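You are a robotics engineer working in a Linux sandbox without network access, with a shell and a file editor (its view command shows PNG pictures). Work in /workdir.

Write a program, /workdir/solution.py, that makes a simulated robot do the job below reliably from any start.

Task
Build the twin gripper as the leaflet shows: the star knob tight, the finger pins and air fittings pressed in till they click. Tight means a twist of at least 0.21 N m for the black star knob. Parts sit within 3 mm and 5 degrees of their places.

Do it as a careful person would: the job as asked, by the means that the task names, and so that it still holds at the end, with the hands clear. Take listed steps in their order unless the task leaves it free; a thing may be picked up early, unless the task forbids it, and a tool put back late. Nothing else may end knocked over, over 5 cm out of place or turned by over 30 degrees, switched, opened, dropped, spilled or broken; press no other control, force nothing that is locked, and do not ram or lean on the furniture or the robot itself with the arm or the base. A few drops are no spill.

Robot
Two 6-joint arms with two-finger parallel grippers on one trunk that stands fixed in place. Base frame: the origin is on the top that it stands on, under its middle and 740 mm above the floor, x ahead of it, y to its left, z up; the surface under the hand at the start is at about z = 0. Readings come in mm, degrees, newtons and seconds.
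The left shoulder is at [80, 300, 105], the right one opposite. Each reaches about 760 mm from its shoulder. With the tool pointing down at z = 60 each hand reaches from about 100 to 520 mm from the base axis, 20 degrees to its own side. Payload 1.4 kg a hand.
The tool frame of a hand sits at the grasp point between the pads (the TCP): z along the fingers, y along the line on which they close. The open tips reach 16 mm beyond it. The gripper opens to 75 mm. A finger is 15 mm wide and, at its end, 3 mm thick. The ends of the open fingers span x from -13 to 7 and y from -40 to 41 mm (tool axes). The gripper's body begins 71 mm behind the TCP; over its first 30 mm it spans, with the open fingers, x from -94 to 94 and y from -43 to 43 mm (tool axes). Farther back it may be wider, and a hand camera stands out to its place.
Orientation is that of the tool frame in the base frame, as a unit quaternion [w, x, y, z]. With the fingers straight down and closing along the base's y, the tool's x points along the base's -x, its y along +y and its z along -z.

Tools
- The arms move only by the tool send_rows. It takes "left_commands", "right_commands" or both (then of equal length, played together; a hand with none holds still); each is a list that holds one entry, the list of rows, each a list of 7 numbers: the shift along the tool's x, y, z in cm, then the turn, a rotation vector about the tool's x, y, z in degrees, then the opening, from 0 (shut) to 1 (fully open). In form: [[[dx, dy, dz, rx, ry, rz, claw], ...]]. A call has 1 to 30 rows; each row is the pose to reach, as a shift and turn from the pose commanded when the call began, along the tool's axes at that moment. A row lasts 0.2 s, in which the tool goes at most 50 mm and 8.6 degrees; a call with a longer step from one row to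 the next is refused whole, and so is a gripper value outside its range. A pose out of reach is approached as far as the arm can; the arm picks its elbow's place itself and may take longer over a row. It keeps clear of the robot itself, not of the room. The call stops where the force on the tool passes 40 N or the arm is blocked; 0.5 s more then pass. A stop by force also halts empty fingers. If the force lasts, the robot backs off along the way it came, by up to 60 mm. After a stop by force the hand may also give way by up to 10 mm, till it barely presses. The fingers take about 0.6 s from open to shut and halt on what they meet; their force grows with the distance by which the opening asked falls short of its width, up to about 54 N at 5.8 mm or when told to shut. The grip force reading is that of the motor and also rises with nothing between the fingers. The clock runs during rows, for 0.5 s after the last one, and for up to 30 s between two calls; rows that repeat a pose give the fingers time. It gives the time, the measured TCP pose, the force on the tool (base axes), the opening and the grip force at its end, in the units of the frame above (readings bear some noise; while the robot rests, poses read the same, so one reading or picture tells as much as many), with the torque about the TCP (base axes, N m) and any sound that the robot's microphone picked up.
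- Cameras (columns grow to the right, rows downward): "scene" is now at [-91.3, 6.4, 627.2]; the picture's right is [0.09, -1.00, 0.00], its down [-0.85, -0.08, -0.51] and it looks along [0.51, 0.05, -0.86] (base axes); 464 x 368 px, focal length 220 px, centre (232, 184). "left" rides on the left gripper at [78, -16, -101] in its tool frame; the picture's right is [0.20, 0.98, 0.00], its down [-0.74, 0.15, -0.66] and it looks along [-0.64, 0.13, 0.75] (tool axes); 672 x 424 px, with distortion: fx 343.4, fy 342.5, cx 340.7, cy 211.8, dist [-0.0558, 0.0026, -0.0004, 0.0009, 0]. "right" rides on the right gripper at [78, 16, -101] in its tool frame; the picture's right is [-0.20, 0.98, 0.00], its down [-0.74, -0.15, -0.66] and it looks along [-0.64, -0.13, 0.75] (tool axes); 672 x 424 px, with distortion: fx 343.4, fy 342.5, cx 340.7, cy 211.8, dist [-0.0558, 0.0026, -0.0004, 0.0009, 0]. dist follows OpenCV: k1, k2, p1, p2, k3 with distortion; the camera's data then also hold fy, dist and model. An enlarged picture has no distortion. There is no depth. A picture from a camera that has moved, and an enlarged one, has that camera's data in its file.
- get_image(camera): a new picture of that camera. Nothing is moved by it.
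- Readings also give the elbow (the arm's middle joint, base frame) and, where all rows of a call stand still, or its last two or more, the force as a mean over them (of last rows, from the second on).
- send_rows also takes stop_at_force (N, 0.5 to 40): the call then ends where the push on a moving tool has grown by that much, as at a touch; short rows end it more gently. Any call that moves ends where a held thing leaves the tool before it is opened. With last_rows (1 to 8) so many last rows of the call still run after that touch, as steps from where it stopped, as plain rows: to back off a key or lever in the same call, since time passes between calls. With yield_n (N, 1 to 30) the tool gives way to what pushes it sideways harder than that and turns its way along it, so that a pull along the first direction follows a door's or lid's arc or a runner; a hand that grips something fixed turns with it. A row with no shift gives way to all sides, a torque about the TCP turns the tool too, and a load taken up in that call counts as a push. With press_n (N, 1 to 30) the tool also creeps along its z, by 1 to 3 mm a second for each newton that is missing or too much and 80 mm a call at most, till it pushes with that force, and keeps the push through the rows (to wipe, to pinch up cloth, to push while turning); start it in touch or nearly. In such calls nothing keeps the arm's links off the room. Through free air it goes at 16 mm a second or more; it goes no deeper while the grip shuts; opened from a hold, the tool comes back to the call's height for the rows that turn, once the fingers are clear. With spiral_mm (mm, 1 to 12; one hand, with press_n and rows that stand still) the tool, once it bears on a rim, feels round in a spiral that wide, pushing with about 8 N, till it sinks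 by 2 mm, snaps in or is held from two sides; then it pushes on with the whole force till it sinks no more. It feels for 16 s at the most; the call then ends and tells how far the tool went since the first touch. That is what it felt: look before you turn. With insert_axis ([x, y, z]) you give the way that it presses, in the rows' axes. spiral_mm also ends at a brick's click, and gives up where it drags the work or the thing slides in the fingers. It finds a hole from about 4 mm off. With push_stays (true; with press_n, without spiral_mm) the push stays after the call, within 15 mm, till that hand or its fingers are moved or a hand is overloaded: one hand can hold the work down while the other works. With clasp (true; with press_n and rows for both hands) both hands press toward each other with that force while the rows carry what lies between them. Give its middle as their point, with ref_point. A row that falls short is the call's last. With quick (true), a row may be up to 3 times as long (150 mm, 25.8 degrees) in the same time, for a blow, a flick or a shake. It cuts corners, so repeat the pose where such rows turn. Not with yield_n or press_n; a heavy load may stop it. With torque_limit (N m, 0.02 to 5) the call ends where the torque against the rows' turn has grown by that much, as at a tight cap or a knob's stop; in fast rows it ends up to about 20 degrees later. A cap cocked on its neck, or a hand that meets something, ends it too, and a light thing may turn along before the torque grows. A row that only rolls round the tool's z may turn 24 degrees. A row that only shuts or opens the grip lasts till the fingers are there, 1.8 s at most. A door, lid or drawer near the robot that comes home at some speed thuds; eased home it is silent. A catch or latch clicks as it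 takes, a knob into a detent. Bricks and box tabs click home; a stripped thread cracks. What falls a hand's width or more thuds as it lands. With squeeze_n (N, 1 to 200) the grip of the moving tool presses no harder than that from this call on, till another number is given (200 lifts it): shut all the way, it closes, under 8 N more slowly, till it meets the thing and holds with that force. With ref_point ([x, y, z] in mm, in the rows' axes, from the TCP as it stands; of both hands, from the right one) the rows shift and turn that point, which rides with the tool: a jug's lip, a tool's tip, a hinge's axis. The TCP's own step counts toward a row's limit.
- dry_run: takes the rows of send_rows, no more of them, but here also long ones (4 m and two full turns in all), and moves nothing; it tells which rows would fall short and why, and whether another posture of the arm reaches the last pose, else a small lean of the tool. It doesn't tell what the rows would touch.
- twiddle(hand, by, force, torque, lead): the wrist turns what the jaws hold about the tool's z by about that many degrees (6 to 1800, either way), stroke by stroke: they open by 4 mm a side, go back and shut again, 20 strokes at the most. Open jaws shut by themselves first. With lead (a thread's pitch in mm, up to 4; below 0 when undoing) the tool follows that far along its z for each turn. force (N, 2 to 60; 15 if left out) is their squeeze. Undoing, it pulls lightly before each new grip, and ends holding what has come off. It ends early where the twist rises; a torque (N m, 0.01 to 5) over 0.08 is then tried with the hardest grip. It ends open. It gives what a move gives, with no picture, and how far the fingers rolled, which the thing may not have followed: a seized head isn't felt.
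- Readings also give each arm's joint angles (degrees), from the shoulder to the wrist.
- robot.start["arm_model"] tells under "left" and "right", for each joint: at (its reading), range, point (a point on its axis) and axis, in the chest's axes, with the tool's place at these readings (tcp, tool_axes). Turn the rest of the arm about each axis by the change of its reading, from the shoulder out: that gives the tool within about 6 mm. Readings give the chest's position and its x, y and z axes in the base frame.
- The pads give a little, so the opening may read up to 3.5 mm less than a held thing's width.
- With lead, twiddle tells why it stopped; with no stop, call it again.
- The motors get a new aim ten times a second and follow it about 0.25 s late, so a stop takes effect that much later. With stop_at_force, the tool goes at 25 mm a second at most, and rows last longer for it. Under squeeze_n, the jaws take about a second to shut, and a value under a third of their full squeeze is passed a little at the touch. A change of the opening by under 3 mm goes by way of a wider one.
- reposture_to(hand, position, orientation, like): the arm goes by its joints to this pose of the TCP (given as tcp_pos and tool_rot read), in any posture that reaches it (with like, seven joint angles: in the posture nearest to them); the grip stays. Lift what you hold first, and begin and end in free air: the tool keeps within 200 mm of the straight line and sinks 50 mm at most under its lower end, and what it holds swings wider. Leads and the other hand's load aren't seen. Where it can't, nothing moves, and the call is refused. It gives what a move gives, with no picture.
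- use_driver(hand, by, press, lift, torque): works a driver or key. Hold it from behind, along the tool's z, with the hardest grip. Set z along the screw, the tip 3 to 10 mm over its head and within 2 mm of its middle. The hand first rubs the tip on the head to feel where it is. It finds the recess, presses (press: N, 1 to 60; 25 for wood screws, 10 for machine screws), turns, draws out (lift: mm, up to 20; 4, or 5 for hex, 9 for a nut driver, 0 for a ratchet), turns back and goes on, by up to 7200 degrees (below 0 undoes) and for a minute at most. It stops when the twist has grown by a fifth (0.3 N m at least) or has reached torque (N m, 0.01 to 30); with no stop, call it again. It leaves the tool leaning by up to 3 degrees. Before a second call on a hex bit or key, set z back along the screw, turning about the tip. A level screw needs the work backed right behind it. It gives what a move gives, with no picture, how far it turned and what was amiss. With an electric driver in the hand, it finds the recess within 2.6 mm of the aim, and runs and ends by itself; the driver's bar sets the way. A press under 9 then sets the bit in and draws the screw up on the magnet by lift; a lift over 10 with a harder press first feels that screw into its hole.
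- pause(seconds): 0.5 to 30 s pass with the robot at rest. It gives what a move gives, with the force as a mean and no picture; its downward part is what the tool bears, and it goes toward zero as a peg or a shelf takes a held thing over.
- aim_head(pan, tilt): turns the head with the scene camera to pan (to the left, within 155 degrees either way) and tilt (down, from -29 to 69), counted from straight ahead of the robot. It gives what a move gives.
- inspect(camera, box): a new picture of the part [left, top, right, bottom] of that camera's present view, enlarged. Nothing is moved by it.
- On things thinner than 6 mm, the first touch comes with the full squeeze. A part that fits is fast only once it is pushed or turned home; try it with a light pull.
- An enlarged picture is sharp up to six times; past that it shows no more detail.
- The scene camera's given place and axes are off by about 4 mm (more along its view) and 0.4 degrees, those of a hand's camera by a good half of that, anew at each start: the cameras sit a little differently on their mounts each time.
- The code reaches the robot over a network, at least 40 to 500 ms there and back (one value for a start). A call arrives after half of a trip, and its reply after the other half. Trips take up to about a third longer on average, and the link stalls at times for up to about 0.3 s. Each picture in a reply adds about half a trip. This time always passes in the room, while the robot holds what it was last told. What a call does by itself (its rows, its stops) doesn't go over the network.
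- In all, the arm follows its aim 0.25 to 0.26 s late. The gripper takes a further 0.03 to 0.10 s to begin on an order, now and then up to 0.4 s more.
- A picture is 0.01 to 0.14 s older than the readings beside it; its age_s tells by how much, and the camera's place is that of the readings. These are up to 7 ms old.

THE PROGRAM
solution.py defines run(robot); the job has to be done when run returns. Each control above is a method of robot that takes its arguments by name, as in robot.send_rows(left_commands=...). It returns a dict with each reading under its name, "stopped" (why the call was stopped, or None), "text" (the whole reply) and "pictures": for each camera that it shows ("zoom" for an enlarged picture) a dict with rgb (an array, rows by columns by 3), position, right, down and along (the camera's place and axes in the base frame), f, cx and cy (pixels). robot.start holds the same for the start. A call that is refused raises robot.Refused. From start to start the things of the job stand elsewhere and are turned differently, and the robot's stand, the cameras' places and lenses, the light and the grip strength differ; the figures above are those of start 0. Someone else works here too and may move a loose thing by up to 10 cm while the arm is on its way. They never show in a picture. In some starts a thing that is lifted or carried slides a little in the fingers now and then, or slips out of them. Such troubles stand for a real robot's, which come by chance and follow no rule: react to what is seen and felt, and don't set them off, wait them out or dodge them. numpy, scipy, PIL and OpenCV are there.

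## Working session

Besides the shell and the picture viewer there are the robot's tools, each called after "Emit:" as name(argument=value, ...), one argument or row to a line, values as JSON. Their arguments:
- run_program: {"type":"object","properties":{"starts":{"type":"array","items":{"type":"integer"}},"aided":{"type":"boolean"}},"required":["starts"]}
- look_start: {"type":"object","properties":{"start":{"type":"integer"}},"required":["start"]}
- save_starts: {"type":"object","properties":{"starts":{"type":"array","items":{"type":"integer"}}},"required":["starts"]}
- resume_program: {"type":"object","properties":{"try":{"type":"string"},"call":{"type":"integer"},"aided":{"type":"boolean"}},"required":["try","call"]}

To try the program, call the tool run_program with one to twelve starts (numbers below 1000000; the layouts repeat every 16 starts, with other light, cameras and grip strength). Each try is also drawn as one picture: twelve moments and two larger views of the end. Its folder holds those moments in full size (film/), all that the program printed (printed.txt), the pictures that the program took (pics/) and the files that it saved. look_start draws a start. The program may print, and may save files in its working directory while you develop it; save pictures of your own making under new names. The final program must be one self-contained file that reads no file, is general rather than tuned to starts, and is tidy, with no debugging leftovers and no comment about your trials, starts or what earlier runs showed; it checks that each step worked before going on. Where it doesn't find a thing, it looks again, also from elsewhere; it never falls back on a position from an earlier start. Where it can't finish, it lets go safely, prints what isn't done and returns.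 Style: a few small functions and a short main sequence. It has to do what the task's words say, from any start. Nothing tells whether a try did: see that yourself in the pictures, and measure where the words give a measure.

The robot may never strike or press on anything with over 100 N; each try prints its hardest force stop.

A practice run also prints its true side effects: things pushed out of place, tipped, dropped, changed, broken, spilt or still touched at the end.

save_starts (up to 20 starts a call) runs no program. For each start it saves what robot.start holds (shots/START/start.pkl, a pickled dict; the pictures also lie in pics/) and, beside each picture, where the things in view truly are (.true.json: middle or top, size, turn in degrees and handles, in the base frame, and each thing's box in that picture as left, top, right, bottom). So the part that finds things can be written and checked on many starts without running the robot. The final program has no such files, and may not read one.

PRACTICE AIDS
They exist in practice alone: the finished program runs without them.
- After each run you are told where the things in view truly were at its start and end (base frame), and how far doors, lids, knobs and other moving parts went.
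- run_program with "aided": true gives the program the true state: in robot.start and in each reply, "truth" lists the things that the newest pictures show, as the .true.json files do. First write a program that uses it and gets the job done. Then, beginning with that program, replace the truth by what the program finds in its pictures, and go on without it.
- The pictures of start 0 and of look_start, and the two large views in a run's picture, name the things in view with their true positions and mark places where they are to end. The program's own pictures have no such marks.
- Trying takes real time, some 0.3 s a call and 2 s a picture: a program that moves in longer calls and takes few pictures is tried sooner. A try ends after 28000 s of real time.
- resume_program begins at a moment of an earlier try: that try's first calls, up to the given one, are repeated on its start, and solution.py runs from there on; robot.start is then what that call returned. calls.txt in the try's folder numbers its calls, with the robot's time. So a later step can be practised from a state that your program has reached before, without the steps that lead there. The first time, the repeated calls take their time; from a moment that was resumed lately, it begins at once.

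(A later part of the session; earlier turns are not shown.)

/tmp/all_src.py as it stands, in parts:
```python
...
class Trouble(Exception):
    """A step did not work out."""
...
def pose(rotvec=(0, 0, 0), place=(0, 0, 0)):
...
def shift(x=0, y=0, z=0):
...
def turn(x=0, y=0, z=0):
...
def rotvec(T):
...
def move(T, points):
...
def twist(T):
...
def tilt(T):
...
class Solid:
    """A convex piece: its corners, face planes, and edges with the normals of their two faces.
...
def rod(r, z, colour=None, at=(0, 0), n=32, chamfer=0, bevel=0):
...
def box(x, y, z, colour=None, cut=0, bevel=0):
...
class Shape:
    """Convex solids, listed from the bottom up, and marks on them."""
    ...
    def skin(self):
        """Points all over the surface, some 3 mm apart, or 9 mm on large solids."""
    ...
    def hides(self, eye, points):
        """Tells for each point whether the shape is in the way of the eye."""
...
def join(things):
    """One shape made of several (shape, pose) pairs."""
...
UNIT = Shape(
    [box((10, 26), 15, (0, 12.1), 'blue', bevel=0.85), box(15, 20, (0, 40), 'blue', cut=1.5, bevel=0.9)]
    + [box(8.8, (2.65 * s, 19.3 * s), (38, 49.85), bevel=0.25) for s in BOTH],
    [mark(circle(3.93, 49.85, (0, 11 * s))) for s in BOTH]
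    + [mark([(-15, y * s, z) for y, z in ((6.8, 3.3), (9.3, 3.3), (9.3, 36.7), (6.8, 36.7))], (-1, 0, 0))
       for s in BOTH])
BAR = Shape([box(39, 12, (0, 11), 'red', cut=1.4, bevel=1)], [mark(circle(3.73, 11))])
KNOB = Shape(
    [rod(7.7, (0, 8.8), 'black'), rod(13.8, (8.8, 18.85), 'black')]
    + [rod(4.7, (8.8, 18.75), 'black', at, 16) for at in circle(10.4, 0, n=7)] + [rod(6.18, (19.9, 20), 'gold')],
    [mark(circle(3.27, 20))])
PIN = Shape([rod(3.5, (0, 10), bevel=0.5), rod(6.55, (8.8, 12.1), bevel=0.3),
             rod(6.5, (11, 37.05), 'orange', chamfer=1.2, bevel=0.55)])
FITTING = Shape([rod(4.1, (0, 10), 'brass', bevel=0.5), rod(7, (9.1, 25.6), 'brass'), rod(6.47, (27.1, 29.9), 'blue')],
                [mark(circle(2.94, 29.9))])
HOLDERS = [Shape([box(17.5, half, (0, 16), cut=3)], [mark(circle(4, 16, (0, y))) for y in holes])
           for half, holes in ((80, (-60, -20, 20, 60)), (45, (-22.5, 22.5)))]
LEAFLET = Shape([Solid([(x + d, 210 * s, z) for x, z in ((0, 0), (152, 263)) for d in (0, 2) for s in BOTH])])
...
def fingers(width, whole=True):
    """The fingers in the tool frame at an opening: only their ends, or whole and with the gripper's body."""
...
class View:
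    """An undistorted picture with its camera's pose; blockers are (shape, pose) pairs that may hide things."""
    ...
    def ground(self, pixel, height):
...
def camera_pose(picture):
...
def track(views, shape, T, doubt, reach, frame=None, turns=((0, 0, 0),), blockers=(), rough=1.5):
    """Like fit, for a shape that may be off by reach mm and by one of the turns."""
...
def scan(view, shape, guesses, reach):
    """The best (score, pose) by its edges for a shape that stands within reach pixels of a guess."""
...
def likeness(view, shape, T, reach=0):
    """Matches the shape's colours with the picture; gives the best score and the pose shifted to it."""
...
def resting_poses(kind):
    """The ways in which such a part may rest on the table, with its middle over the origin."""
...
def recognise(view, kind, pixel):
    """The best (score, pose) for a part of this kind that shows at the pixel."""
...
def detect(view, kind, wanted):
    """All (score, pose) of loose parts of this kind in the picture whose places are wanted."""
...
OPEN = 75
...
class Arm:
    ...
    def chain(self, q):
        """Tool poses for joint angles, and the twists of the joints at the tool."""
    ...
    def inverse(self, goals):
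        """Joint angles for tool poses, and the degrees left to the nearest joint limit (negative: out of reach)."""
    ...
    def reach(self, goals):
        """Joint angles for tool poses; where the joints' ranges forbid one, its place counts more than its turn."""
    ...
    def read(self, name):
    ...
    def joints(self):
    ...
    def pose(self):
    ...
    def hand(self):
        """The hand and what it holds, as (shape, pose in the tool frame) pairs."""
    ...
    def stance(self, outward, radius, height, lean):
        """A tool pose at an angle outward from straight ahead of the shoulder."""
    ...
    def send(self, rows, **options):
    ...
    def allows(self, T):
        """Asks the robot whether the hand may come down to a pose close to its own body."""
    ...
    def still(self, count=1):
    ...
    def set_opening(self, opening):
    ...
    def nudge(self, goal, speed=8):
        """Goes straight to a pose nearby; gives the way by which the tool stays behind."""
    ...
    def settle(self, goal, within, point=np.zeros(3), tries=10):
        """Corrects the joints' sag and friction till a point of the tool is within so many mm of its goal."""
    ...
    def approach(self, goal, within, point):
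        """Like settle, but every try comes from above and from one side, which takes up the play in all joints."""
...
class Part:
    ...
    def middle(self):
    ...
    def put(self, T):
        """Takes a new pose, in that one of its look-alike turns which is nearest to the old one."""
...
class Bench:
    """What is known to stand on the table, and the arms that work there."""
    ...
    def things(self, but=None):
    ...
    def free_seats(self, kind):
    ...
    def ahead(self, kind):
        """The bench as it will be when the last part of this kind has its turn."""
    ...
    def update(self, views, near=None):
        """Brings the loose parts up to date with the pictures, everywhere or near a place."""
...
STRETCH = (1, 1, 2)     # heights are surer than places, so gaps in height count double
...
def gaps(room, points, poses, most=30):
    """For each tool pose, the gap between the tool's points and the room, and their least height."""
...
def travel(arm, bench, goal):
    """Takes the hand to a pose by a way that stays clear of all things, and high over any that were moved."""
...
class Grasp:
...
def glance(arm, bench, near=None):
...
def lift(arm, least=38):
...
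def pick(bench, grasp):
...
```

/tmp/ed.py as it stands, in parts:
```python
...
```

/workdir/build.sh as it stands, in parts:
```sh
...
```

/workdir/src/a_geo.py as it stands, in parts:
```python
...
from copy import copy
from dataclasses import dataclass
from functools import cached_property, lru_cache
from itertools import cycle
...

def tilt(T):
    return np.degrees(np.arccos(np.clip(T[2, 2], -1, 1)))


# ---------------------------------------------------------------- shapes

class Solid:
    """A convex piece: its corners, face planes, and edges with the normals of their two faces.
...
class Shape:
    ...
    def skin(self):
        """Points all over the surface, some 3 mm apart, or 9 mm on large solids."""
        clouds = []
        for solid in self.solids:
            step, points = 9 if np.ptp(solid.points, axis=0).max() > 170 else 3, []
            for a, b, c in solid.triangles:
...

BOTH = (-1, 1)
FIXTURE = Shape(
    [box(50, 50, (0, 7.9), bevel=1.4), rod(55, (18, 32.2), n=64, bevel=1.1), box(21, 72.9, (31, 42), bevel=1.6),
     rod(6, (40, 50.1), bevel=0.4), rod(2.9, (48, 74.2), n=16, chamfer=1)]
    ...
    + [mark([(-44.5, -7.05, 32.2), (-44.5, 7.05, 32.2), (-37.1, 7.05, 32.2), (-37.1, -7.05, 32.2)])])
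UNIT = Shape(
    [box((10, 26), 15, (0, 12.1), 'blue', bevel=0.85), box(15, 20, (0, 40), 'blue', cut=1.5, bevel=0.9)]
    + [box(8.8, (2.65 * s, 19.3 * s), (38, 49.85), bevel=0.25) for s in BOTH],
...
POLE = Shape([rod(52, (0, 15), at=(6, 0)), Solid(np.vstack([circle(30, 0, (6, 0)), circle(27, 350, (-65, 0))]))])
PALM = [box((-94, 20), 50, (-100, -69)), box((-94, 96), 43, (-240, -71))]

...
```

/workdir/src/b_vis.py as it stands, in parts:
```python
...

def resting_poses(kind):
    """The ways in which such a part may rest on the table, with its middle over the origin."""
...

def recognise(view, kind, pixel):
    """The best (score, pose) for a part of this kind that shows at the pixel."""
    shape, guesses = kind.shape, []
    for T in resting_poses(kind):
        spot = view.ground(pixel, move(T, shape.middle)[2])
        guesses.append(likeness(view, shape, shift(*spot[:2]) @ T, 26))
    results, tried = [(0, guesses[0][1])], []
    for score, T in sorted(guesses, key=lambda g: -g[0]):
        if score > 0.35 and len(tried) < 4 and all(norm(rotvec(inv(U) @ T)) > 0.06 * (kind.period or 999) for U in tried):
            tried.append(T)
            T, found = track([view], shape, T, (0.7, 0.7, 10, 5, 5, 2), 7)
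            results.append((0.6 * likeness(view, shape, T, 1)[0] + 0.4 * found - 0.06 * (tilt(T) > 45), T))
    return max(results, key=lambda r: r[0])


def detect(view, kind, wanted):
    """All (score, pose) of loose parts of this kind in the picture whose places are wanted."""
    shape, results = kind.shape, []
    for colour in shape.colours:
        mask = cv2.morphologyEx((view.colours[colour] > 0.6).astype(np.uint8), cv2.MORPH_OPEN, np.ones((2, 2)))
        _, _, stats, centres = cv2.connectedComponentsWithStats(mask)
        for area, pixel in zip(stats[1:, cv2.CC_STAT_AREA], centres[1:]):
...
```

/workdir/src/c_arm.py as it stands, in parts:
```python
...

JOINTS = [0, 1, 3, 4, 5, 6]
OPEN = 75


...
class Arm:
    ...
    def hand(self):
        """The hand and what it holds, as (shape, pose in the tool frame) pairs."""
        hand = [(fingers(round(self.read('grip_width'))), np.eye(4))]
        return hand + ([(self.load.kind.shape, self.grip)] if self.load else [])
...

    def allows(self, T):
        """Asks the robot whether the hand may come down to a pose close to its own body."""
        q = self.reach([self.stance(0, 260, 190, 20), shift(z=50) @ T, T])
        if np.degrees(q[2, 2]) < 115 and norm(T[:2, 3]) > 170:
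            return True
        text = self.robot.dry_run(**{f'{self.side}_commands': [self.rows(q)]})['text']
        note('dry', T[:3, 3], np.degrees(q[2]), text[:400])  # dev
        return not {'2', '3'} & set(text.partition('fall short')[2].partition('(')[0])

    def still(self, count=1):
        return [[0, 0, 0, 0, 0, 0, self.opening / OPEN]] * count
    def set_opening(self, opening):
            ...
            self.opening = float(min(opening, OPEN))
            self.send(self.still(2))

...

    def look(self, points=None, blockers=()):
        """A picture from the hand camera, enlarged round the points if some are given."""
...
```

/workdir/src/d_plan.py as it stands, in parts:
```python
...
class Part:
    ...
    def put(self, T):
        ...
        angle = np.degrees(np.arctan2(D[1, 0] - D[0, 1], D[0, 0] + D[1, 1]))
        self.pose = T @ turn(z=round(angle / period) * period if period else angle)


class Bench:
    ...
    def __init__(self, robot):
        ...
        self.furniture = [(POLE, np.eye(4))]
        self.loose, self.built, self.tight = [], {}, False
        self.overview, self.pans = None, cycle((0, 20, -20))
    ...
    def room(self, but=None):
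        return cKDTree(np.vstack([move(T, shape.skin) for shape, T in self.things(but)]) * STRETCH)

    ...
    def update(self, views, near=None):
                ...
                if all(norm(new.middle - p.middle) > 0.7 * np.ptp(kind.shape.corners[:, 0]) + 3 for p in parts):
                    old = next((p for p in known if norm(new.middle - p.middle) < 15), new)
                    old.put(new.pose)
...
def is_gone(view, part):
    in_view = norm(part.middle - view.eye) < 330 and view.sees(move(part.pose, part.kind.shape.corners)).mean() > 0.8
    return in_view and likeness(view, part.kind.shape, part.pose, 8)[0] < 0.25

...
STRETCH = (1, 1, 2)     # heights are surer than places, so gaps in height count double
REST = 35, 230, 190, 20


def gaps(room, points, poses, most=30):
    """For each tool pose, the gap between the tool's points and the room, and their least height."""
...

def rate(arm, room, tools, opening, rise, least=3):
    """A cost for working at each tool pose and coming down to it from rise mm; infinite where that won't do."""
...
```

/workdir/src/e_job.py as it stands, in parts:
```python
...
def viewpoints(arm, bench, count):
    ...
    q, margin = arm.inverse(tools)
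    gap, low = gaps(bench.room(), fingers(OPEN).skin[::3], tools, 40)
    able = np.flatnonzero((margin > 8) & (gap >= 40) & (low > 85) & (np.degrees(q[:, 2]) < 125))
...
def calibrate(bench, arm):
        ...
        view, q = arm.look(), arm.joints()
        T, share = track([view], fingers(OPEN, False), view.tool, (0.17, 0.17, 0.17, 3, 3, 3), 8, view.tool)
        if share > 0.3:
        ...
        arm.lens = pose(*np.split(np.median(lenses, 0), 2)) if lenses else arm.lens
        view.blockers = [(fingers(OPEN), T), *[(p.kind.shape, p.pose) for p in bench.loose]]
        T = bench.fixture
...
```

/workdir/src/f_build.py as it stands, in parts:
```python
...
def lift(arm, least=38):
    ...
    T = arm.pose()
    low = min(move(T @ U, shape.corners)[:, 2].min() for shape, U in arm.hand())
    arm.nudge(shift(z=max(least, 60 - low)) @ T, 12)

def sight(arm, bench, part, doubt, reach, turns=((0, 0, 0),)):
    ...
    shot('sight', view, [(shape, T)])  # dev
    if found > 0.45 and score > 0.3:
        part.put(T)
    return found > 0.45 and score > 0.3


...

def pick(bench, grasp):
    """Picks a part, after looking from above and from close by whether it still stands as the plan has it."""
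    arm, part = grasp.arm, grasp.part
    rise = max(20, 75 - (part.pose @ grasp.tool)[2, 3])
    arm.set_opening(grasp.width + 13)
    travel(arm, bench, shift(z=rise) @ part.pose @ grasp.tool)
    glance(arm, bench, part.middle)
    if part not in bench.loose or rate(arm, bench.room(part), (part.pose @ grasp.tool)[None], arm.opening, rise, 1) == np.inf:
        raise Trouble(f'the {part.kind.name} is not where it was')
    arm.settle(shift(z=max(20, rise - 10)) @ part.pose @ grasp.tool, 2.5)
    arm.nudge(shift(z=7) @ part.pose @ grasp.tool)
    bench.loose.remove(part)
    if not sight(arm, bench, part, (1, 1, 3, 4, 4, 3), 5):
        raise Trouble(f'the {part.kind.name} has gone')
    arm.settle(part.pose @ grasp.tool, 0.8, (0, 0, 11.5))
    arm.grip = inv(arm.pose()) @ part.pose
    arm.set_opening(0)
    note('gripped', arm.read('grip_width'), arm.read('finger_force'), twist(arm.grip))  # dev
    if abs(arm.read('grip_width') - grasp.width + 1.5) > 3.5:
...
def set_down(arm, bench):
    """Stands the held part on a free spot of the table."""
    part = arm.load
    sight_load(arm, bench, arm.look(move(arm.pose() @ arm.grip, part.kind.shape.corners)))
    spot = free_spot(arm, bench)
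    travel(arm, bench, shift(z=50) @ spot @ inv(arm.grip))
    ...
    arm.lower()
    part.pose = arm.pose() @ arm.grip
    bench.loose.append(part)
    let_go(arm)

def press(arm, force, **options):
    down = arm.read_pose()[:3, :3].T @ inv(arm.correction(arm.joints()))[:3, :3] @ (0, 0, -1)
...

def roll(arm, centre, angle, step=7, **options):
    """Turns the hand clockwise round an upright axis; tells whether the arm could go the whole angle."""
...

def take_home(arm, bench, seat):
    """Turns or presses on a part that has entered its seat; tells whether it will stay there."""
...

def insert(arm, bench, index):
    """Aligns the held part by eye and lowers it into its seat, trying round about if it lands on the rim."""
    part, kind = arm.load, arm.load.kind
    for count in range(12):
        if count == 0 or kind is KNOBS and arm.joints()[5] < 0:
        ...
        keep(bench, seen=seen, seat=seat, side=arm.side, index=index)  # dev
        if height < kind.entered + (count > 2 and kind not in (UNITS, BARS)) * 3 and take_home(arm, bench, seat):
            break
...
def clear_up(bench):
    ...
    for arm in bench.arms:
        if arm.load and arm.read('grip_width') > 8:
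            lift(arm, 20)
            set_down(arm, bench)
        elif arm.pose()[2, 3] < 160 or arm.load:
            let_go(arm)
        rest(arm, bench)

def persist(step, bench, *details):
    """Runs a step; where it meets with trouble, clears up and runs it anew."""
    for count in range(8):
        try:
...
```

```bash
cd /workdir && grep -h " dry " runs/02[34]_*/notes.txt | grep -v "every row" | cut -c1-520 | awk 'NR%6==1' | head -8; grep -h " dry " runs/02[34]_*/notes.txt | wc -l; grep -h "out of reach" runs/02[34]_*/notes.txt | sed -e 's/.*(row [0-9]*: //' -e 's/;.*//' | sort | uniq -c;  dev/n.sh 024_start36 1 9999 " xx " 200 | grep -B1 "TROUBLE" | head -20; dev/n.sh 024_start43 112 125 " shot | loose " 250
```

```text
  69 dry [120.52 -58.07  17.83] [ 79.79  22.74  98.72  48.62  85.36 -24.82] left hand would fall short: row 2, 3 (row 2: the arm would meet the other arm; short by 173.0 mm and 45.0 degrees; no clear posture reaches the last pose from here)
 300 dry [77.05 39.89 31.13] [ 85.25  17.   104.05  48.76  88.91  -5.27] right hand would fall short: row 3 (row 3: the arm would meet the robot's body; short by 31.0 mm and 0.0 degrees; no clear posture reaches the last pose from here)
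 190 dry [132.61 376.95  21.12] [-36.05  -1.97 138.08  63.99  93.07 -10.58] left hand would fall short: row 3 (row 3: the arm would meet the robot's body; short by 43.0 mm and 0.0 degrees; no clear posture reaches the last pose from here; it does with the tool turned by [-14.0, 5.0, 3.0] degrees about the base axes)
 279 dry [ 65.12 104.62  21.68] [ 96.52  34.1   81.46  63.91  90.06 -73.19] right hand would fall short: row 2, 3 (row 2: joint 6 at its end (1 is at the shoulder); short by 319.0 mm and 121.0 degrees; another posture of the arm reaches the last pose)
153
      2 the arm would meet the other arm
      3 the arm would meet the robot's body
 272 shot 49 sight
 272 TROUBLE the star knob was not seen on the stud
--
 287 shot 51 sight
 287 TROUBLE the star knob was not seen on the stud
--
 301 shot 53 sight
 301 TROUBLE the star knob was not seen on the stud
--
 314 shot 55 sight
 314 TROUBLE the star knob was not seen on the stud
 112 > {'press_n': 5} [] F [-0.1, -0.8, 4.4] w 39.50 t 213.20
 113 load 0.87 [-0.07 -0.08 -0.07 0.1 -0. -0.14]
 114 seat 0.79 [-0.02 0.3 0.15 -0.2 1.92 0.54]
 114 seated [ 0.28 -0.15 0.26 -0.67 0.04 -0.23]
 117 sight gripper unit 0.85 0.90 [-0.12 0.23 0.33 -0.04 -0.46 -0.85]
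 117 seated [-0.12 0.23 0.33 -0.04 -0.46 -0.85]
 117 travel left [248.4 431.92 190. ] 1 -0.33
 119 dry [184.39 251.09 17.83] [ 38.74 -8.25 139.12 57.73 94.18 -25.53] every row is in reach
 119 PLAN clamp bar None left (-10, 0) 2.51 [183.55 252.93 5.51]
 120 travel left [184.39 251.09 75. ] 1 0.00
 122 settle [ -0.89 1.28 -11.77] [ 0.44 -0.04 -0.89] 0
 123 settle [1.3 0.31 0.43] [-0.08 -0.16 0.17] [1.3 0.31 0.43]
 125 sight clamp bar 0.92 0.87 [-2.14 -1.09 0.5 -0.76 -1.39 0.94]
 125 settle [-0.52 0.21 -6.92] [ 1.91 -1.47 0.84] 0
```

```bash
cd /workdir && grep -h -B2 -E "TROUBLE.*(gone|not seen)" runs/02[34]_*/notes.txt | grep " sight " | grep -v shot | cut -c1-100 | awk 'NR%2==1'; echo; grep -h -E " sight (gripper|clamp|star|finger|air)" runs/02[34]_*/notes.txt | awk '{k=$3; f=$5; s=$6; n[k]++; if(f<0.62||s<0.45) print k,f,s}' | sort | uniq -c | sort -k2,2 -k3,3n | awk '{printf "%s %s/%s; ", $2,$3,$4}'; python3 dev/mont.py /tmp/m.png 2 1 runs/024_start36/v049* runs/024_start36/v051* $(ls runs/023_start32/v*glance* | tail -1) $(ls runs/023_start32/v*sight* | tail -1)
```

```text
 120 sight gripper unit 0.15 0.57 [-1.78 -1.99  2.38  3.33 -1.92  1.91]
 165 sight gripper unit 0.33 0.79 [ 1.25 -4.07  1.19  2.17  1.93  0.29]
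 209 sight gripper unit 0.31 0.84 [-0.05  1.01 -0.09 -1.24  0.5   1.39]
 254 sight gripper unit 0.12 0.63 [ 0.03 -1.94  1.57  2.97  2.96  0.63]
 523 sight air fitting 0.77 0.25 [ 0.28  0.13  0.77  1.1  -2.05  1.12]
 568 sight air fitting 0.79 0.25 [ 0.06  0.18  0.96 -0.07 -1.54  1.48]
 612 sight air fitting 0.81 0.22 [ 0.1   0.37  1.22  0.61 -1.2   1.87]
 656 sight air fitting 0.77 0.28 [ 0.2   0.09  2.3  -0.47 -1.45  1.3 ]
 272 sight star knob 0.62 0.28 [-0.08 -0.36 23.35  0.83 -1.05 -0.94]
 301 sight star knob 0.60 0.26 [  0.52   0.47 -13.3   -4.21   0.05  -0.3 ]

air 0.76/0.25; air 0.77/0.25; air 0.77/0.28; air 0.78/0.24; air 0.78/0.25; air 0.79/0.25; air 0.79/0.38; air 0.79/0.41; air 0.80/0.21; air 0.80/0.40; air 0.80/0.41; air 0.80/0.42; air 0.81/0.22; air 0.83/0.42; finger 0.17/0.03; gripper 0.12/0.63; gripper 0.15/0.57; gripper 0.29/0.77; gripper 0.31/0.84; gripper 0.31/0.78; gripper 0.33/0.79; star 0.48/0.31; star 0.52/0.56; star 0.53/0.54; star 0.55/0.59; star 0.56/0.33; star 0.56/0.43; star 0.56/0.60; star 0.57/0.37; star 0.57/0.43; star 0.57/0.60; star 0.57/0.66; star 0.57/0.59; star 0.58/0.38; star 0.58/0.57; star 0.58/0.58; star 0.59/0.26; star 0.59/0.44; star 0.59/0.54; star 0.59/0.59; star 0.59/0.61; star 0.60/0.26; star 0.60/0.28; star 0.60/0.45; star 0.60/0.54; star 0.60/0.56; star 0.60/0.57; star 0.60/0.60; star 0.60/0.63; star 0.61/0.44; star 0.61/0.56; star 0.61/0.62; star 0.61/0.65; star 0.61/0.66; star 0.61/0.53; star 0.62/0.28; star 0.62/0.32; star 0.62/0.44; star 0.63/0.35; star 0.63/0.43; star 0.64/0.39; star 0.66/0.43; star 0.67/0.33; star 0.70/0.39; 
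```

View /tmp/m.png

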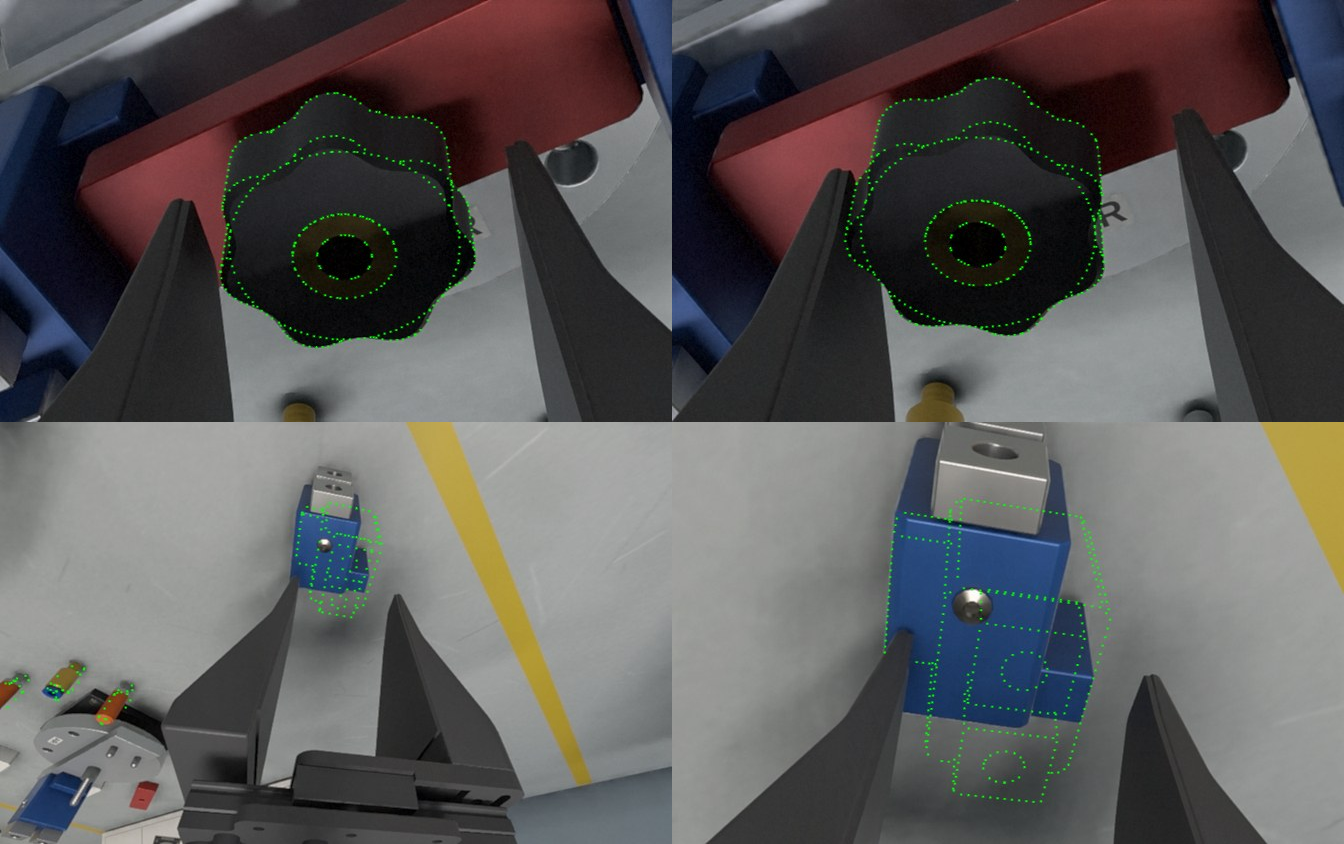

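```bash
cd /workdir && cat > /tmp/e.py <<'E'
exec(open('/workdir/dev/ed.py').read())
between_(A, "PALM = [box(", None, '''FINGER_CUTS = ((14.5, -5.96, 5.73, 0, 2.93), (-13.09, -29.29, 6.37, 0.67, 7.4),    # z, far x, near x, inner y, outer y
               (-41.5, -53.08, 7.13, 2.15, 18.46))
OPEN_FINGERS = Shape(
    Solid([(x, s * (OPEN / 2 + y), z) for z, far, near, inner, outer in FINGER_CUTS[i:i + 2]
           for x, y in ((far, inner), (near, inner), (near, outer), (max(far, -9.25), outer))])
    for s in BOTH for i in (0, 1))


@lru_cache(None)
def hand_shape(opening):
    """The room that the hand takes up, in the tool frame."""
    solids = [box((-94, 20), 45, (-105, -69)), box((-94, 102), 43, (-240, -104))]
    for s in BOTH:
        solids += [box((-93, 14), (s * opening / 2, s * (opening / 2 + 22)), (-71, -52)),
                   Solid([(x, s * (opening / 2 + y), z) for z, far, near, thick in ((14.5, -6, 5.7, 3), (-52, -70, 9, 21))
                          for x in (far, near) for y in (0, thick)])]
    return Shape(solids)


@dataclass(eq=False)
class Kind:
    name: str
    shape: Shape
    period: float       # the turn about its axis after which it looks the same; 0 if it is round
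    grips: tuple        # (turn about its axis, height of the pads' ends, width between the pads)
    seats: tuple        # its places on the fixture
    depth: float        # its height over the seat where it may first touch
    entered: float      # the height under which it has found its way in
    falls: tuple        # the turns about x and y by which it may fall over

    @cached_property
    def rests(self):
        """The ways in which it may rest on the table, upright first, with its middle over the origin."""
        return [shift(*-move(R, self.shape.middle)[:2], max(s.bevel - lowest(s.points, R) for s in self.shape.solids)) @ R
                for R in (turn(*angles) for angles in ((0, 0), *self.falls))]

    @cached_property
    def turns(self):
        """The turns about its axis that make no difference to how it is held or seated."""
        return [turn(z=a) for a in (ROUND if self.period < 90 else range(0, 360, self.period))]


ROUND = range(0, 360, 15)
UNITS = Kind('gripper unit', UNIT, 360, ((90, 23, 30), (270, 23, 30), (0, 34, 40), (180, 34, 40)),
             tuple(shift(0, 55 * s, 42) @ turn(z=-90 * s) for s in BOTH), 9, 5,
             ((90, 0), (-90, 0), (0, -90), (0, 111), (0, 180)))
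BARS = Kind('clamp bar', BAR, 180, ((0, 6.5, 23.9), (180, 6.5, 23.9)), (shift(z=54) @ turn(z=90),), 28, 16, ((90, 0),))
KNOBS = Kind('star knob', KNOB, 360 / 7, tuple((a, 10.5, 30.5) for a in ROUND), (shift(z=65),), 9.5, 8.5,
             ((0, -54), (0, -90), (0, 180)))
PINS = Kind('finger pin', PIN, 0, tuple((a, 23, 12.9) for a in ROUND),
            tuple(shift(11 * a, 55 * b, 83) for a in BOTH for b in BOTH), 10, 12, ((0, 90), (0, 180)))
FITTINGS = Kind('air fitting', FITTING, 0, tuple((a, 20, 14) for a in ROUND),
                tuple(shift(-37.1, 25 * s, 23) for s in BOTH), 10, 12, ((0, 90), (0, 180)))
KINDS = UNITS, BARS, KNOBS, PINS, FITTINGS
''')
sub(A, "BOTH = (-1, 1)\n", "BOTH = (-1, 1)\nOPEN = 75\n")
sub(A, "UNIT = Shape(\n", "OVERHANG = Shape([rod(55, (0, 18)), box(21, 72.9, (0, 31))])\nUNIT = Shape(\n")
sub(A, '''def tilt(T):
    return np.degrees(np.arccos(np.clip(T[2, 2], -1, 1)))
''', '''def tilt(T):
    return np.degrees(np.arccos(np.clip(T[..., 2, 2], -1, 1)))


def lowest(points, T):
    return (T[..., 2, :3] @ points.T).min(-1) + T[..., 2, 3]
''')
sub(A, '''"""Points all over the surface, some 3 mm apart, or 9 mm on large solids."""''', '''"""Points all over the surface, some 3 mm apart, or more on large solids."""''')
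sub(A, "step, points = 9 if np.ptp(solid.points, axis=0).max() > 170 else 3, []", "step, points = np.clip(np.ptp(solid.points, axis=0).max() / 25, 3, 9), []")

between_(B, "def resting_poses(kind):", "def detect(", '''def recognise(view, kind, pixel):
    """The best (score, pose) for a part of this kind that shows at the pixel, upright or fallen over."""
    shape, best = kind.shape, (0, None)
    for rest in kind.rests:
        period, fallen = kind.period if abs(rest[2, 2]) > 0.9 else 360, tilt(rest) > 1
        place = shift(*view.ground(pixel, move(rest, shape.middle)[2])[:2])
        guesses = [likeness(view, shape, place @ turn(z=a) @ rest, 26)
                   for a in np.linspace(0, period, int(period / (12 + 3 * fallen)) or 1, endpoint=False)]
        tried = []
        for score, T in sorted(guesses, key=lambda g: -g[0]):
            if score > max(0.35, best[0] - 0.2 if fallen else 0) and len(tried) < 4 - fallen and all(
                    norm(rotvec(inv(U) @ T)) > 0.06 * period for U in tried):
                tried.append(T)
                T, found = track([view], shape, T, (0.7, 0.7, 10, 5, 5, 2), 7)
                best = max(best, (0.6 * likeness(view, shape, T, 1)[0] + 0.4 * found - 0.05 * fallen, T), key=lambda r: r[0])
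        if best[0] > 0.83:
            break
    return best


''')

sub(C, "JOINTS = [0, 1, 3, 4, 5, 6]\nOPEN = 75\n", "JOINTS = [0, 1, 3, 4, 5, 6]\nSTIFFNESS = np.array([80, 80, 80, 10, 10, 10])     # of the joints, in N m to the radian\n")
sub(C, "[(fingers(round(self.read('grip_width'))), np.eye(4))]", "[(hand_shape(round(self.read('grip_width'))), np.eye(4))]")
between_(C, "    def allows(self, T):", "    def still(", '''    def allows(self, T):
        """Asks the robot whether the hand may come down to a pose, and a little beyond, and stay clear of its body."""
        near = [shift(5 * a, 5 * b, -4) @ T for a in BOTH for b in BOTH]
        rows = self.rows(self.reach([self.stance(0, 260, 190, 20), shift(z=50) @ T, *near]))
        text = self.robot.dry_run(**{f'{self.side}_commands': [rows]})['text']
        note('dry', T[:3, 3], text[:400])  # dev
        return not set('23456') & set(text.partition('fall short')[2].partition('(')[0])

''')
sub(C, "    def look(self, points=None", '''    def push(self, force, point, way):
        """Presses a point of the tool down for a moment, and by so many mm, allowing for the joints' give."""
        T, q = self.pose(), self.joints()
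        J = self.chain(q)[1]
        levers = J[:, 3:] + np.cross(np.radians(J[:, :3]), T[:3, :3] @ point)
        give = self.reach(shift(z=-way) @ T)[0] - q - force * levers[:, 2] / 1000 / STIFFNESS
        shares = np.interp(np.arange(1, 17), (0, 8, 11, 16), (0, 1, 1, 0))
        self.send(self.rows(np.clip(q + np.outer(shares, give), *self.limits.T + self.offsets)), stop_at_force=40) if 0 else \\
            self.send(self.rows(np.clip(q + np.outer(shares, give), *self.limits.T + self.offsets)))

    def look(self, points=None''')
sub(C, '''        self.send(self.rows(np.clip(q + np.outer(shares, give), *self.limits.T + self.offsets)), stop_at_force=40) if 0 else \\
            self.send(''', "        self.send(")

sub(D, "        self.pose = T @ turn(z=round(angle / period) * period if period else angle)\n",
 "        self.pose = T @ turn(z=(round(angle / period) * period if period else angle) * (tilt(D) < 25))\n")
sub(D, "self.loose, self.built, self.tight = [], {}, False", "self.loose, self.built, self.tight, self.tried = [], {}, False, []")
sub(D, '''        return cKDTree(np.vstack([move(T, shape.skin) for shape, T in self.things(but)]) * STRETCH)''',
'''        """The surfaces that a hand from above has to keep clear of."""
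        return cKDTree(np.vstack([move(T, s.skin) for s, T in [(OVERHANG, self.fixture), *self.things(but)]]) * STRETCH)''')
sub(D, "if norm(new.middle - p.middle) < 15), new)", "if norm(new.middle - p.middle) < 20 and p not in parts), new)")
sub(D, "part.pose, 8)[0] < 0.25", "part.pose, 8)[0] < 0.15")
sub(D, "REST = 35, 230, 190, 20\n", "REST = 35, 230, 190, 20\nLEANS = [a for a in range(-180, 180, 5) if a % 10 == 0 or abs(a) > 30]\nRELAY = 30              # the cost of setting a part down to take it anew\n")
between_(D, "def rate(", None, '''def is_level(tools, opening):
    """Tells for tool poses whether the fingers point down, close level and stay above the table."""
    return (tilt(tools) > 108) & (abs(tools[:, 2, 1]) < 0.2) & (lowest(hand_shape(round(opening)).corners, tools) > -1)


def rate(arm, room, tools, opening, rise, least=3):
    """A cost for working at each tool pose and coming down to it from rise mm; infinite where that won't do."""
    q, margin = arm.inverse(np.concatenate([tools, shift(z=rise) @ tools]))
    margin, elbow, cost = margin.reshape(2, -1).min(0), np.degrees(q[:len(tools), 2]), np.full(len(tools), np.inf)
    able = np.flatnonzero((margin > least) & (elbow < 139) & is_level(tools, opening))
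    if len(able):
        gap, _ = gaps(room, hand_shape(round(opening)).skin, tools[able], 16)
        ease = 3 * np.exp(-margin[able] / 5) + 0.3 * q[able, 5] ** 2 + ((elbow[able] - 125).clip(0) / 6) ** 2
        cost[able] = np.where(gap > least, ease + ((180 - tilt(tools[able])) / 25) ** 2 + 12 * np.exp(-gap / 3), np.inf)
    return cost


@dataclass
class Grasp:
    arm: Arm
    part: Part
    tool: np.ndarray    # in the part's frame
    width: float
    style: tuple        # grasps of one style differ only by a look-alike turn of the part
    cost: float = 0

    @property
    def goal(self):
        """The tool's pose, with the fingertips kept off the table."""
        T = self.part.pose @ self.tool
        return shift(z=max(0, 2.5 - lowest(hand_shape(round(self.width)).corners, T))) @ T


def grasps(arm, part):
    """The grasps that suit the way in which the part rests."""
    every = []
    for angle, height, width in part.kind.grips:
        tools = shift(z=height) @ turn(z=angle) @ np.array([turn(y=180 - lean) for lean in LEANS]) @ shift(z=-11.5)
        every += [Grasp(arm, part, tool, width, (arm.side, lean, angle * (part.kind.period == 360)), (width > 35) / 2)
                  for tool, lean, level in zip(tools, LEANS, is_level(part.pose @ tools, width)) if level]
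    return every


def rated_grasps(bench, part, spare, rise):
    """The grasps that the arms can reach with so much spare opening, with their costs."""
    room, options = bench.room(but=part), []
    for arm in bench.arms:
        every = grasps(arm, part)
        for width in {g.width for g in every}:
            some = [g for g in every if g.width == width]
            costs = rate(arm, room, np.array([g.goal for g in some]), width + spare, rise)
            options += [replace(g, cost=g.cost + cost) for g, cost in zip(some, costs) if cost < np.inf]
    return options


def pick_options(bench, part):
    """The grasps for picking the part; those that see little of it or were tried before cost more."""
    options, corners = rated_grasps(bench, part, 13, 45), move(part.pose, part.kind.shape.corners[::5])
    near = [(shape, inv(T)) for shape, T in bench.things(but=part) if norm(T[:3, 3] - part.middle) < 200]
    for g in options:
        eye = (g.goal @ g.arm.mount)[:3, 3]
        hidden = [shape.hides(move(T, eye), move(T, corners)) for shape, T in near]
        g.cost += 6 * np.any(hidden + [np.zeros(len(corners))], 0).mean()
        g.cost += 4 * sum(norm(twist(inv(T) @ g.goal)) < 22 for T in bench.tried if norm(T[:3, 3] - part.middle) < 50)
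    return options


def onward_costs(bench, kind, index):
    """For each style of grasp, the cost of seating such a part, or else of setting it down as upright as may be."""
    offers = [(RELAY + tilt(T) / 6 + ((180 - tilt(g.goal)) / 25) ** 2, g.style)
              for T in kind.rests for arm in bench.arms for g in grasps(arm, Part(kind, T))]
    seated = rated_grasps(bench, Part(kind, bench.fixture @ kind.seats[index]), 7, kind.depth + 12)
    offers += [(g.cost, g.style) for g in seated if kind is not KNOBS or g.style[1] == 0]
    return {style: cost for cost, style in sorted(offers, reverse=True)}


def best_grasp(options, onward=None):
    """The cheapest grasp that the robot allows, with its cost, counting the onward cost of its style."""
    costs = [g.cost + (0 if onward is None else onward.get(g.style, np.inf)) for g in options]
    ranked = [(costs[i], options[i]) for i in np.argsort(costs)[:40] if costs[i] < np.inf]
    return next(((cost, g) for cost, g in ranked if g.arm.allows(g.goal)), (np.inf, None))


def choose(bench, kind):
    """The next grasp and the seat that it is for; no seat if a part has to be set down in a better way first."""
    parts = [p for p in bench.loose if p.kind is kind]
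    if not parts:
        raise Trouble(f'no {kind.name} was found')
    options, plans = [pick_options(bench, p) for p in parts], []
    for index in sorted(bench.free_seats(kind), key=lambda i: -kind.seats[i][0, 3]):
        onward = onward_costs(bench, kind, index)
        plans = sorted((plan for plan in (best_grasp(some, onward) for some in options) if plan[1]), key=lambda p: -p[0])
        for _, grasp in plans:
            if onward[grasp.style] < RELAY:
                return grasp, index
    if plans:
        return plans[-1][1], None
    for part in sorted(bench.loose, key=lambda p: norm(p.middle - parts[0].middle)):
        grasp = norm(part.middle - parts[0].middle) < 110 and best_grasp(pick_options(bench, part))[1]
        if grasp:
            return grasp, None
    raise Trouble(f'the {kind.name} cannot be reached')


def free_spot(arm, bench):
    """A pose on the table for the held part, from where it can best be taken to its seat later."""
    kind, opening = arm.load.kind, arm.read('grip_width') + 8
    room, later = bench.room(), bench.ahead(kind)
    onward = onward_costs(later, kind, later.free_seats(kind)[0])
    places = np.array([(x, y, 0) for x in range(120, 440, 45) for y in range(-150, 340, 45)
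                       if np.hypot(x - 60, abs(y) - 300) > 190])
    clear = np.minimum(*(r.query(places)[0] for r in (room, later.room()))) - kind.shape.corners[:, 0].max()
    places = places[np.argsort(norm(places - bench.fixture[:3, 3], axis=1) / 20 - clear.clip(0, 50))[:14]]
    rests = np.array([T @ R for T in kind.rests for R in (kind.turns if abs(T[2, 2]) < 0.9 else kind.turns[:1])])
    rests = rests[is_level(rests @ inv(arm.grip), opening)]
    poses = np.array([shift(*place) @ turn(z=a) @ T for place in places for a in ROUND for T in rests]).reshape(-1, 4, 4)
    costs, spots = rate(arm, room, poses @ inv(arm.grip), opening, 40) if len(poses) else np.zeros(0), []
    for i in np.argsort(costs + tilt(poses) / 6 + np.random.default_rng(0).uniform(0, 5, len(poses)))[:18]:
        if costs[i] < np.inf and arm.allows(poses[i] @ inv(arm.grip)):
            spots.append((costs[i] + min(best_grasp(pick_options(later, Part(kind, poses[i])), onward)[0], 90), poses[i]))
    note('spots', ['%.1f %.0f,%.0f t%.0f' % (c, *T[:2, 3], tilt(T)) for c, T in spots])  # dev
    if not spots:
        raise Trouble(f'there is no place for the {kind.name}')
    return min(spots, key=lambda spot: spot[0])[1]
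''')
sub(A, "from dataclasses import dataclass\n", "from dataclasses import dataclass, replace\n")

sub(J, "fingers(OPEN).skin[::3]", "hand_shape(OPEN).skin[::3]")
sub(J, "fingers(OPEN, False)", "OPEN_FINGERS")
sub(J, "(fingers(OPEN), T)", "(hand_shape(OPEN), T)")

sub(F, "    low = min(move(T @ U, shape.corners)[:, 2].min() for shape, U in arm.hand())\n", "    low = min(lowest(shape.corners, T @ U) for shape, U in arm.hand())\n")
sub(F, '''    if found > 0.45 and score > 0.3:
        part.put(T)
    return found > 0.45 and score > 0.3
''', '''    if found > 0.45 and score > 0.12:
        part.put(T)
    return found > 0.45 and score > 0.12
''')
between_(F, "def pick(bench, grasp):", "    arm.grip = inv(arm.pose()) @ part.pose", '''def pick(bench, grasp):
    """Picks a part, after looking from above and from close by whether it still stands as the plan has it."""
    arm, part, planned = grasp.arm, grasp.part, grasp.goal
    rise = max(25, 75 - planned[2, 3])
    arm.set_opening(grasp.width + 13)
    travel(arm, bench, shift(z=rise) @ planned)
    glance(arm, bench, part.middle)
    bench.tried.append(planned)
    if (part not in bench.loose or norm(rotvec(inv(planned) @ grasp.goal)) > 25
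            or rate(arm, bench.room(part), grasp.goal[None], arm.opening, rise, 1) == np.inf):
        raise Trouble(f'the {part.kind.name} is not where it was')
    arm.settle(shift(z=max(25, rise - 10)) @ grasp.goal, 2.5)
    arm.nudge(shift(z=7) @ grasp.goal)
    bench.loose.remove(part)
    if not sight(arm, bench, part, (1, 1, 4, 4, 4, 3), 5):
        raise Trouble(f'the {part.kind.name} has gone')
    arm.settle(grasp.goal, 0.8, (0, 0, 11.5))
''')
sub(F, '''    """Stands the held part on a free spot of the table."""
    part = arm.load
    sight_load(arm, bench, arm.look(move(arm.pose() @ arm.grip, part.kind.shape.corners)))
''', '''    """Puts the held part on a free spot of the table."""
    def measure():
        with suppress(Trouble):
            sight_load(arm, bench, arm.look(move(arm.pose() @ arm.grip, part.kind.shape.corners)))

    part = arm.load
    measure()
''')
sub(F, '''    sight_load(arm, bench, arm.look(move(arm.pose() @ arm.grip, part.kind.shape.corners)))
    arm.approach(shift(z=7)''', '''    measure()
    arm.approach(shift(z=7)''')
sub(F, "    part.pose = arm.pose() @ arm.grip\n    bench.loose.append(part)", "    part.pose = spot\n    bench.loose.append(part)")
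between_(F, "def press(arm, force", "def roll(", "")
between_(F, "def take_home(", "def insert(", '''def take_home(arm, bench, seat, height):
    """Turns or presses on a part that has entered its seat; tells whether it will stay there."""
    kind = arm.load.kind
    if kind is KNOBS:
        roll(arm, (arm.pose() @ arm.grip)[:3, 3], 240, press_n=4, torque_limit=0.3)
        return is_fast(arm)
    if kind in (PINS, FITTINGS):
        for force in (12, 24):
            if not arm.clicked:
                arm.push(force, arm.grip[:3, 3], height)
                note('push', force, arm.clicked, arm.read('wrist_force'))  # dev
        return arm.clicked
    arm.push(6, arm.grip[:3, 3], height)
    seen = sight_seat(arm, bench, seat)
    return is_seated(arm.pose() @ arm.grip, seen)


def bring_over(arm, bench, index):
    """Carries the held part to above its seat; gives the seat, in the look-alike turn that suits the arm."""
    kind = arm.load.kind
    seats = bench.fixture @ kind.seats[index] @ np.array(kind.turns)
    tools = seats @ inv(arm.grip)
    cost = rate(arm, bench.room(), tools, arm.read('grip_width') + 8, kind.depth + 12, 2)
    if cost.min() == np.inf:
        raise Trouble(f'the {kind.name} cannot be brought to its seat')
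    best = np.argmin(cost - 3 * (kind is KNOBS) * arm.inverse(tools)[0][:, 5])
    travel(arm, bench, shift(z=kind.depth + 15) @ tools[best])
    return seats[best]


''')
sub(F, "(count > 2 and kind not in (UNITS, BARS)) * 3 and take_home(arm, bench, seat):", "(count > 2 and kind is KNOBS) * 3 and take_home(arm, bench, seat, height):")
sub(F, '''        if arm.load and arm.read('grip_width') > 8:
            lift(arm, 20)
            set_down(arm, bench)
        elif arm.pose()[2, 3] < 160 or arm.load:
            let_go(arm)
''', '''        low = arm.pose()[2, 3] < 160
        if arm.load and arm.read('grip_width') > 8:
            lift(arm, 30 * low)
            set_down(arm, bench)
        elif arm.load or low:
            let_go(arm)
''')
sub(F, "for count in range(8):", "for count in range(12):")
E
python3 /tmp/e.py && grep -n "fingers(\|PALM\|best_pose\|seat_costs\|press(" src/*.py; ./build.sh
```

```text
src/f_build.py:93:        with suppress(Trouble):
src/f_build.py:308:        with suppress(Trouble):
1493 solution.py
```

```bash
cd /workdir && cat > /tmp/e.py <<'E'
exec(open('/workdir/dev/ed.py').read())
between_(C, "    def push(self", "    def look(self", '''    def push(self, force, point, way):
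        """Takes the tool down by so many mm and presses a point of it down for a moment, allowing for the joints' give."""
        T, q = self.pose(), self.joints()
        J = self.chain(q)[1]
        give = -force * (J[:, 3:] + np.cross(np.radians(J[:, :3]), T[:3, :3] @ point))[:, 2] / 1000 / STIFFNESS
        down, rows = self.reach(shift(z=-way) @ T)[0] - q, np.arange(1, 19)
        path = q + np.outer(np.interp(rows, (0, 6), (0, 1)), down) + np.outer(np.interp(rows, (0, 9, 12, 18), (0, 1, 1, 0)), give)
        self.send(self.rows(path.clip(*self.limits.T + self.offsets)))

''')
sub(F, '''        for force in (12, 24):
            if not arm.clicked:
                arm.push(force, arm.grip[:3, 3], height)
                note('push', force, arm.clicked, arm.read('wrist_force'))  # dev
''', '''        if not arm.clicked:
            arm.push(20, arm.grip[:3, 3], height)
            note('push', arm.clicked, arm.read('wrist_force'), twist(inv(seat) @ arm.pose() @ arm.grip))  # dev
''')
E
python3 /tmp/e.py; cat > dev/t8.py <<'E'
exec(open('/workdir/dev/lib.py').read())
import sys
def note(*a): pass
FX=pickle.load(open('/workdir/dev/fix16.pkl','rb'))
def bench_of(s):
    st,P=survey_log(s); F=FX[s]
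    class R:
        start=st
        def dry_run(**k): return {'text':'every row'}
    b=Bench(R); b.fixture=shift(F[0,3],F[1,3])
    V=lambda p,bl=():View(p,shift(z=-F[2,3])@camera_pose(p),bl)
    q,LF=scan(V(P['all']),LEAFLET,[shift(x,y)@turn(z=a) for x in(370,430,490) for y in range(-200,300,50) for a in(-6,0,6)],12)
    b.furniture+=[(LEAFLET,LF),(HOLDERS[0],b.fixture@shift(40,-205)),(HOLDERS[1],b.fixture@shift(-55,-185))]
    t=time.time()
    b.update([V(P[f't{i}'],b.things()) for i in range(6)]); b.t=time.time()-t
    return b
if __name__=='__main__':
  for s in map(int,sys.argv[1:]):
    b=bench_of(s); o=[]; t=time.time()
    o.append('FALLEN '+str([p.kind.name for p in b.loose if tilt(p.pose)>20]) if any(tilt(p.pose)>20 for p in b.loose) else '')
    for p in [p for p in b.loose if norm(p.middle-b.fixture[:3,3])<220]:
        l=min([g.cost for g in pick_options(b.ahead(p.kind),p)],default=np.inf)
        if l>6: o.append('ahead %s(%.0f,%.0f) now %.1f later %.1f'%(p.kind.name[-3:],*(p.middle-b.fixture[:3,3])[:2],min([g.cost for g in pick_options(b,p)],default=np.inf),l))
    for k in KINDS:
        while b.free_seats(k):
            try: g,i=choose(b,k)
            except Trouble as e:
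                o.append(str(e)); i=b.free_seats(k)[0]; b.built[k,i]=Part(k,b.fixture@k.seats[i]); continue
            p=g.part; b.loose.remove(p)
            if i is None:
                o.append(f"RELAY {p.kind.name[-3:]} {g.style[0][0]}{g.style[1]}({p.middle[0]:.0f},{p.middle[1]:.0f}) {g.cost:.1f}"); i=b.free_seats(k)[0]
            else: o.append(f"{k.name[-3:]} {g.style[0][0]}{g.style[1]}:{g.cost:.1f}+{onward_costs(b,k,i)[g.style]:.1f}")
            b.built[k,i]=Part(k,b.fixture@k.seats[i])
    print(s,' | '.join(o),round(b.t),round(time.time()-t),flush=True)
E
(timeout 560 python3 dev/t8.py 0 1 2 3 4 5 6 7 > /tmp/o1 2>&1 & timeout 560 python3 dev/t8.py 8 9 10 11 12 13 14 15 > /tmp/o2 2>&1; wait); cat /tmp/o1 /tmp/o2
```

```text
0  | nit l0:1.3+0.5 | nit l-10:0.9+3.4 | bar l10:0.8+0.5 | nob l0:0.8+0.4 | pin r40:5.7+2.6 | pin r40:4.9+2.6 | pin l30:1.5+2.1 | pin l10:0.2+1.6 | ing l-10:0.5+1.8 | ing l-10:0.5+1.4 17 54
1  | nit l-10:0.5+0.6 | nit l0:0.9+0.2 | no clamp bar was found | nob l0:4.8+0.3 | pin l-10:3.6+1.2 | pin l10:0.9+0.3 | pin l10:0.5+1.7 | pin l10:0.3+1.5 | ing r-10:1.0+1.5 | ing r-10:0.9+2.9 30 57
2  | nit l-35:6.4+3.8 | nit l10:0.3+0.3 | bar l10:4.5+0.5 | nob l0:2.6+0.4 | pin r-10:0.4+1.6 | pin r20:2.3+1.0 | pin l-10:0.4+1.8 | pin l10:0.2+1.6 | ing r0:0.7+1.6 | ing r-10:0.8+1.6 19 54
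3  | nit l10:1.6+0.9 | nit r10:0.6+0.9 | bar l10:0.4+0.5 | nob l0:0.1+0.6 | pin l-30:6.0+2.4 | pin r-20:1.4+2.0 | pin r-10:0.9+1.7 | pin l10:0.6+1.7 | ing l-10:0.3+1.7 | ing r-10:0.3+1.5 23 54
4  | nit r0:1.9+0.3 | nit l0:0.9+0.5 | bar r10:0.5+0.5 | nob r0:0.1+0.5 | pin l20:0.7+0.7 | pin r10:0.3+0.6 | pin r20:0.7+1.6 | pin l10:0.2+1.8 | ing r0:0.2+1.8 | ing r-10:0.3+1.5 17 58
5  | nit l0:2.1+1.1 | nit l0:0.9+0.2 | bar l10:0.9+0.5 | nob r0:1.0+2.0 | pin r10:0.3+0.5 | pin l20:0.9+0.7 | pin l10:0.3+1.9 | pin l10:0.2+1.6 | ing l-10:1.3+1.8 | ing l-10:1.1+1.4 18 48
6  | nit r10:1.7+0.5 | nit l0:0.1+0.3 | bar l10:0.3+0.5 | nob l0:0.4+0.4 | pin r-10:1.0+1.6 | pin r-20:1.0+2.3 | pin l10:0.5+1.9 | pin l10:0.3+1.6 | ing r-10:0.4+1.7 | ing l-10:0.4+1.4 15 52
8  | nit l0:1.2+0.6 | nit l0:0.4+0.3 | RELAY bar r-10(190,-96) 4.8 | nob l0:0.1+0.4 | pin l-10:1.2+1.5 | pin l20:0.8+0.7 | pin r10:0.2+1.8 | pin l-10:0.4+1.7 | ing r-10:0.6+1.4 | ing r-10:0.8+1.3 19 58
9  | nit l10:2.8+0.9 | nit l10:0.3+0.4 | bar l0:0.4+1.6 | nob l0:0.1+0.5 | pin r10:1.1+0.4 | pin l10:0.6+0.3 | pin l10:0.2+2.2 | pin l10:0.3+1.6 | ing r-20:2.0+2.0 | ing l-10:1.3+1.4 22 60
10  | nit l0:0.5+0.3 | nit l0:1.2+0.9 | bar l10:0.5+0.6 | nob l0:0.7+0.3 | pin r20:0.7+0.7 | pin l0:0.2+0.6 | pin l10:0.4+1.7 | pin l10:0.2+1.5 | ing l-10:0.7+1.9 | ing l-10:0.3+2.1 23 56
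11  | nit l0:1.0+0.8 | nit l-10:3.6+1.7 | no clamp bar was found | nob l0:0.6+0.2 | pin r20:0.7+0.8 | pin l20:0.8+0.7 | pin l10:0.6+1.6 | pin l10:0.3+1.5 | ing l-20:1.0+4.2 | ing r30:1.5+3.3 25 48
12  | nit l0:0.6+0.3 | nit l0:1.4+0.9 | bar r20:0.8+1.0 | no star knob was found | pin l10:1.7+0.3 | pin r30:1.5+1.5 | pin l20:0.8+1.7 | pin l20:0.7+1.5 | ing l-10:0.6+2.0 | ing r-10:0.7+1.7 31 43
13  | nit r20:1.0+0.9 | nit l0:2.5+0.4 | bar l10:1.2+0.5 | nob r0:0.5+0.5 | pin r10:0.6+0.3 | pin r10:0.3+0.6 | pin r10:0.3+1.7 | pin l10:0.2+1.8 | ing r-20:2.0+2.0 | ing r-10:0.7+1.5 22 55
14  | nit r10:0.9+0.3 | nit l10:0.5+0.8 | bar l20:0.9+0.9 | nob r0:0.1+0.3 | pin r-30:3.7+2.3 | pin l-20:2.5+2.0 | pin r10:0.3+1.5 | pin r10:0.2+1.7 | ing r0:0.1+3.5 | ing l-10:0.8+1.4 15 51
```

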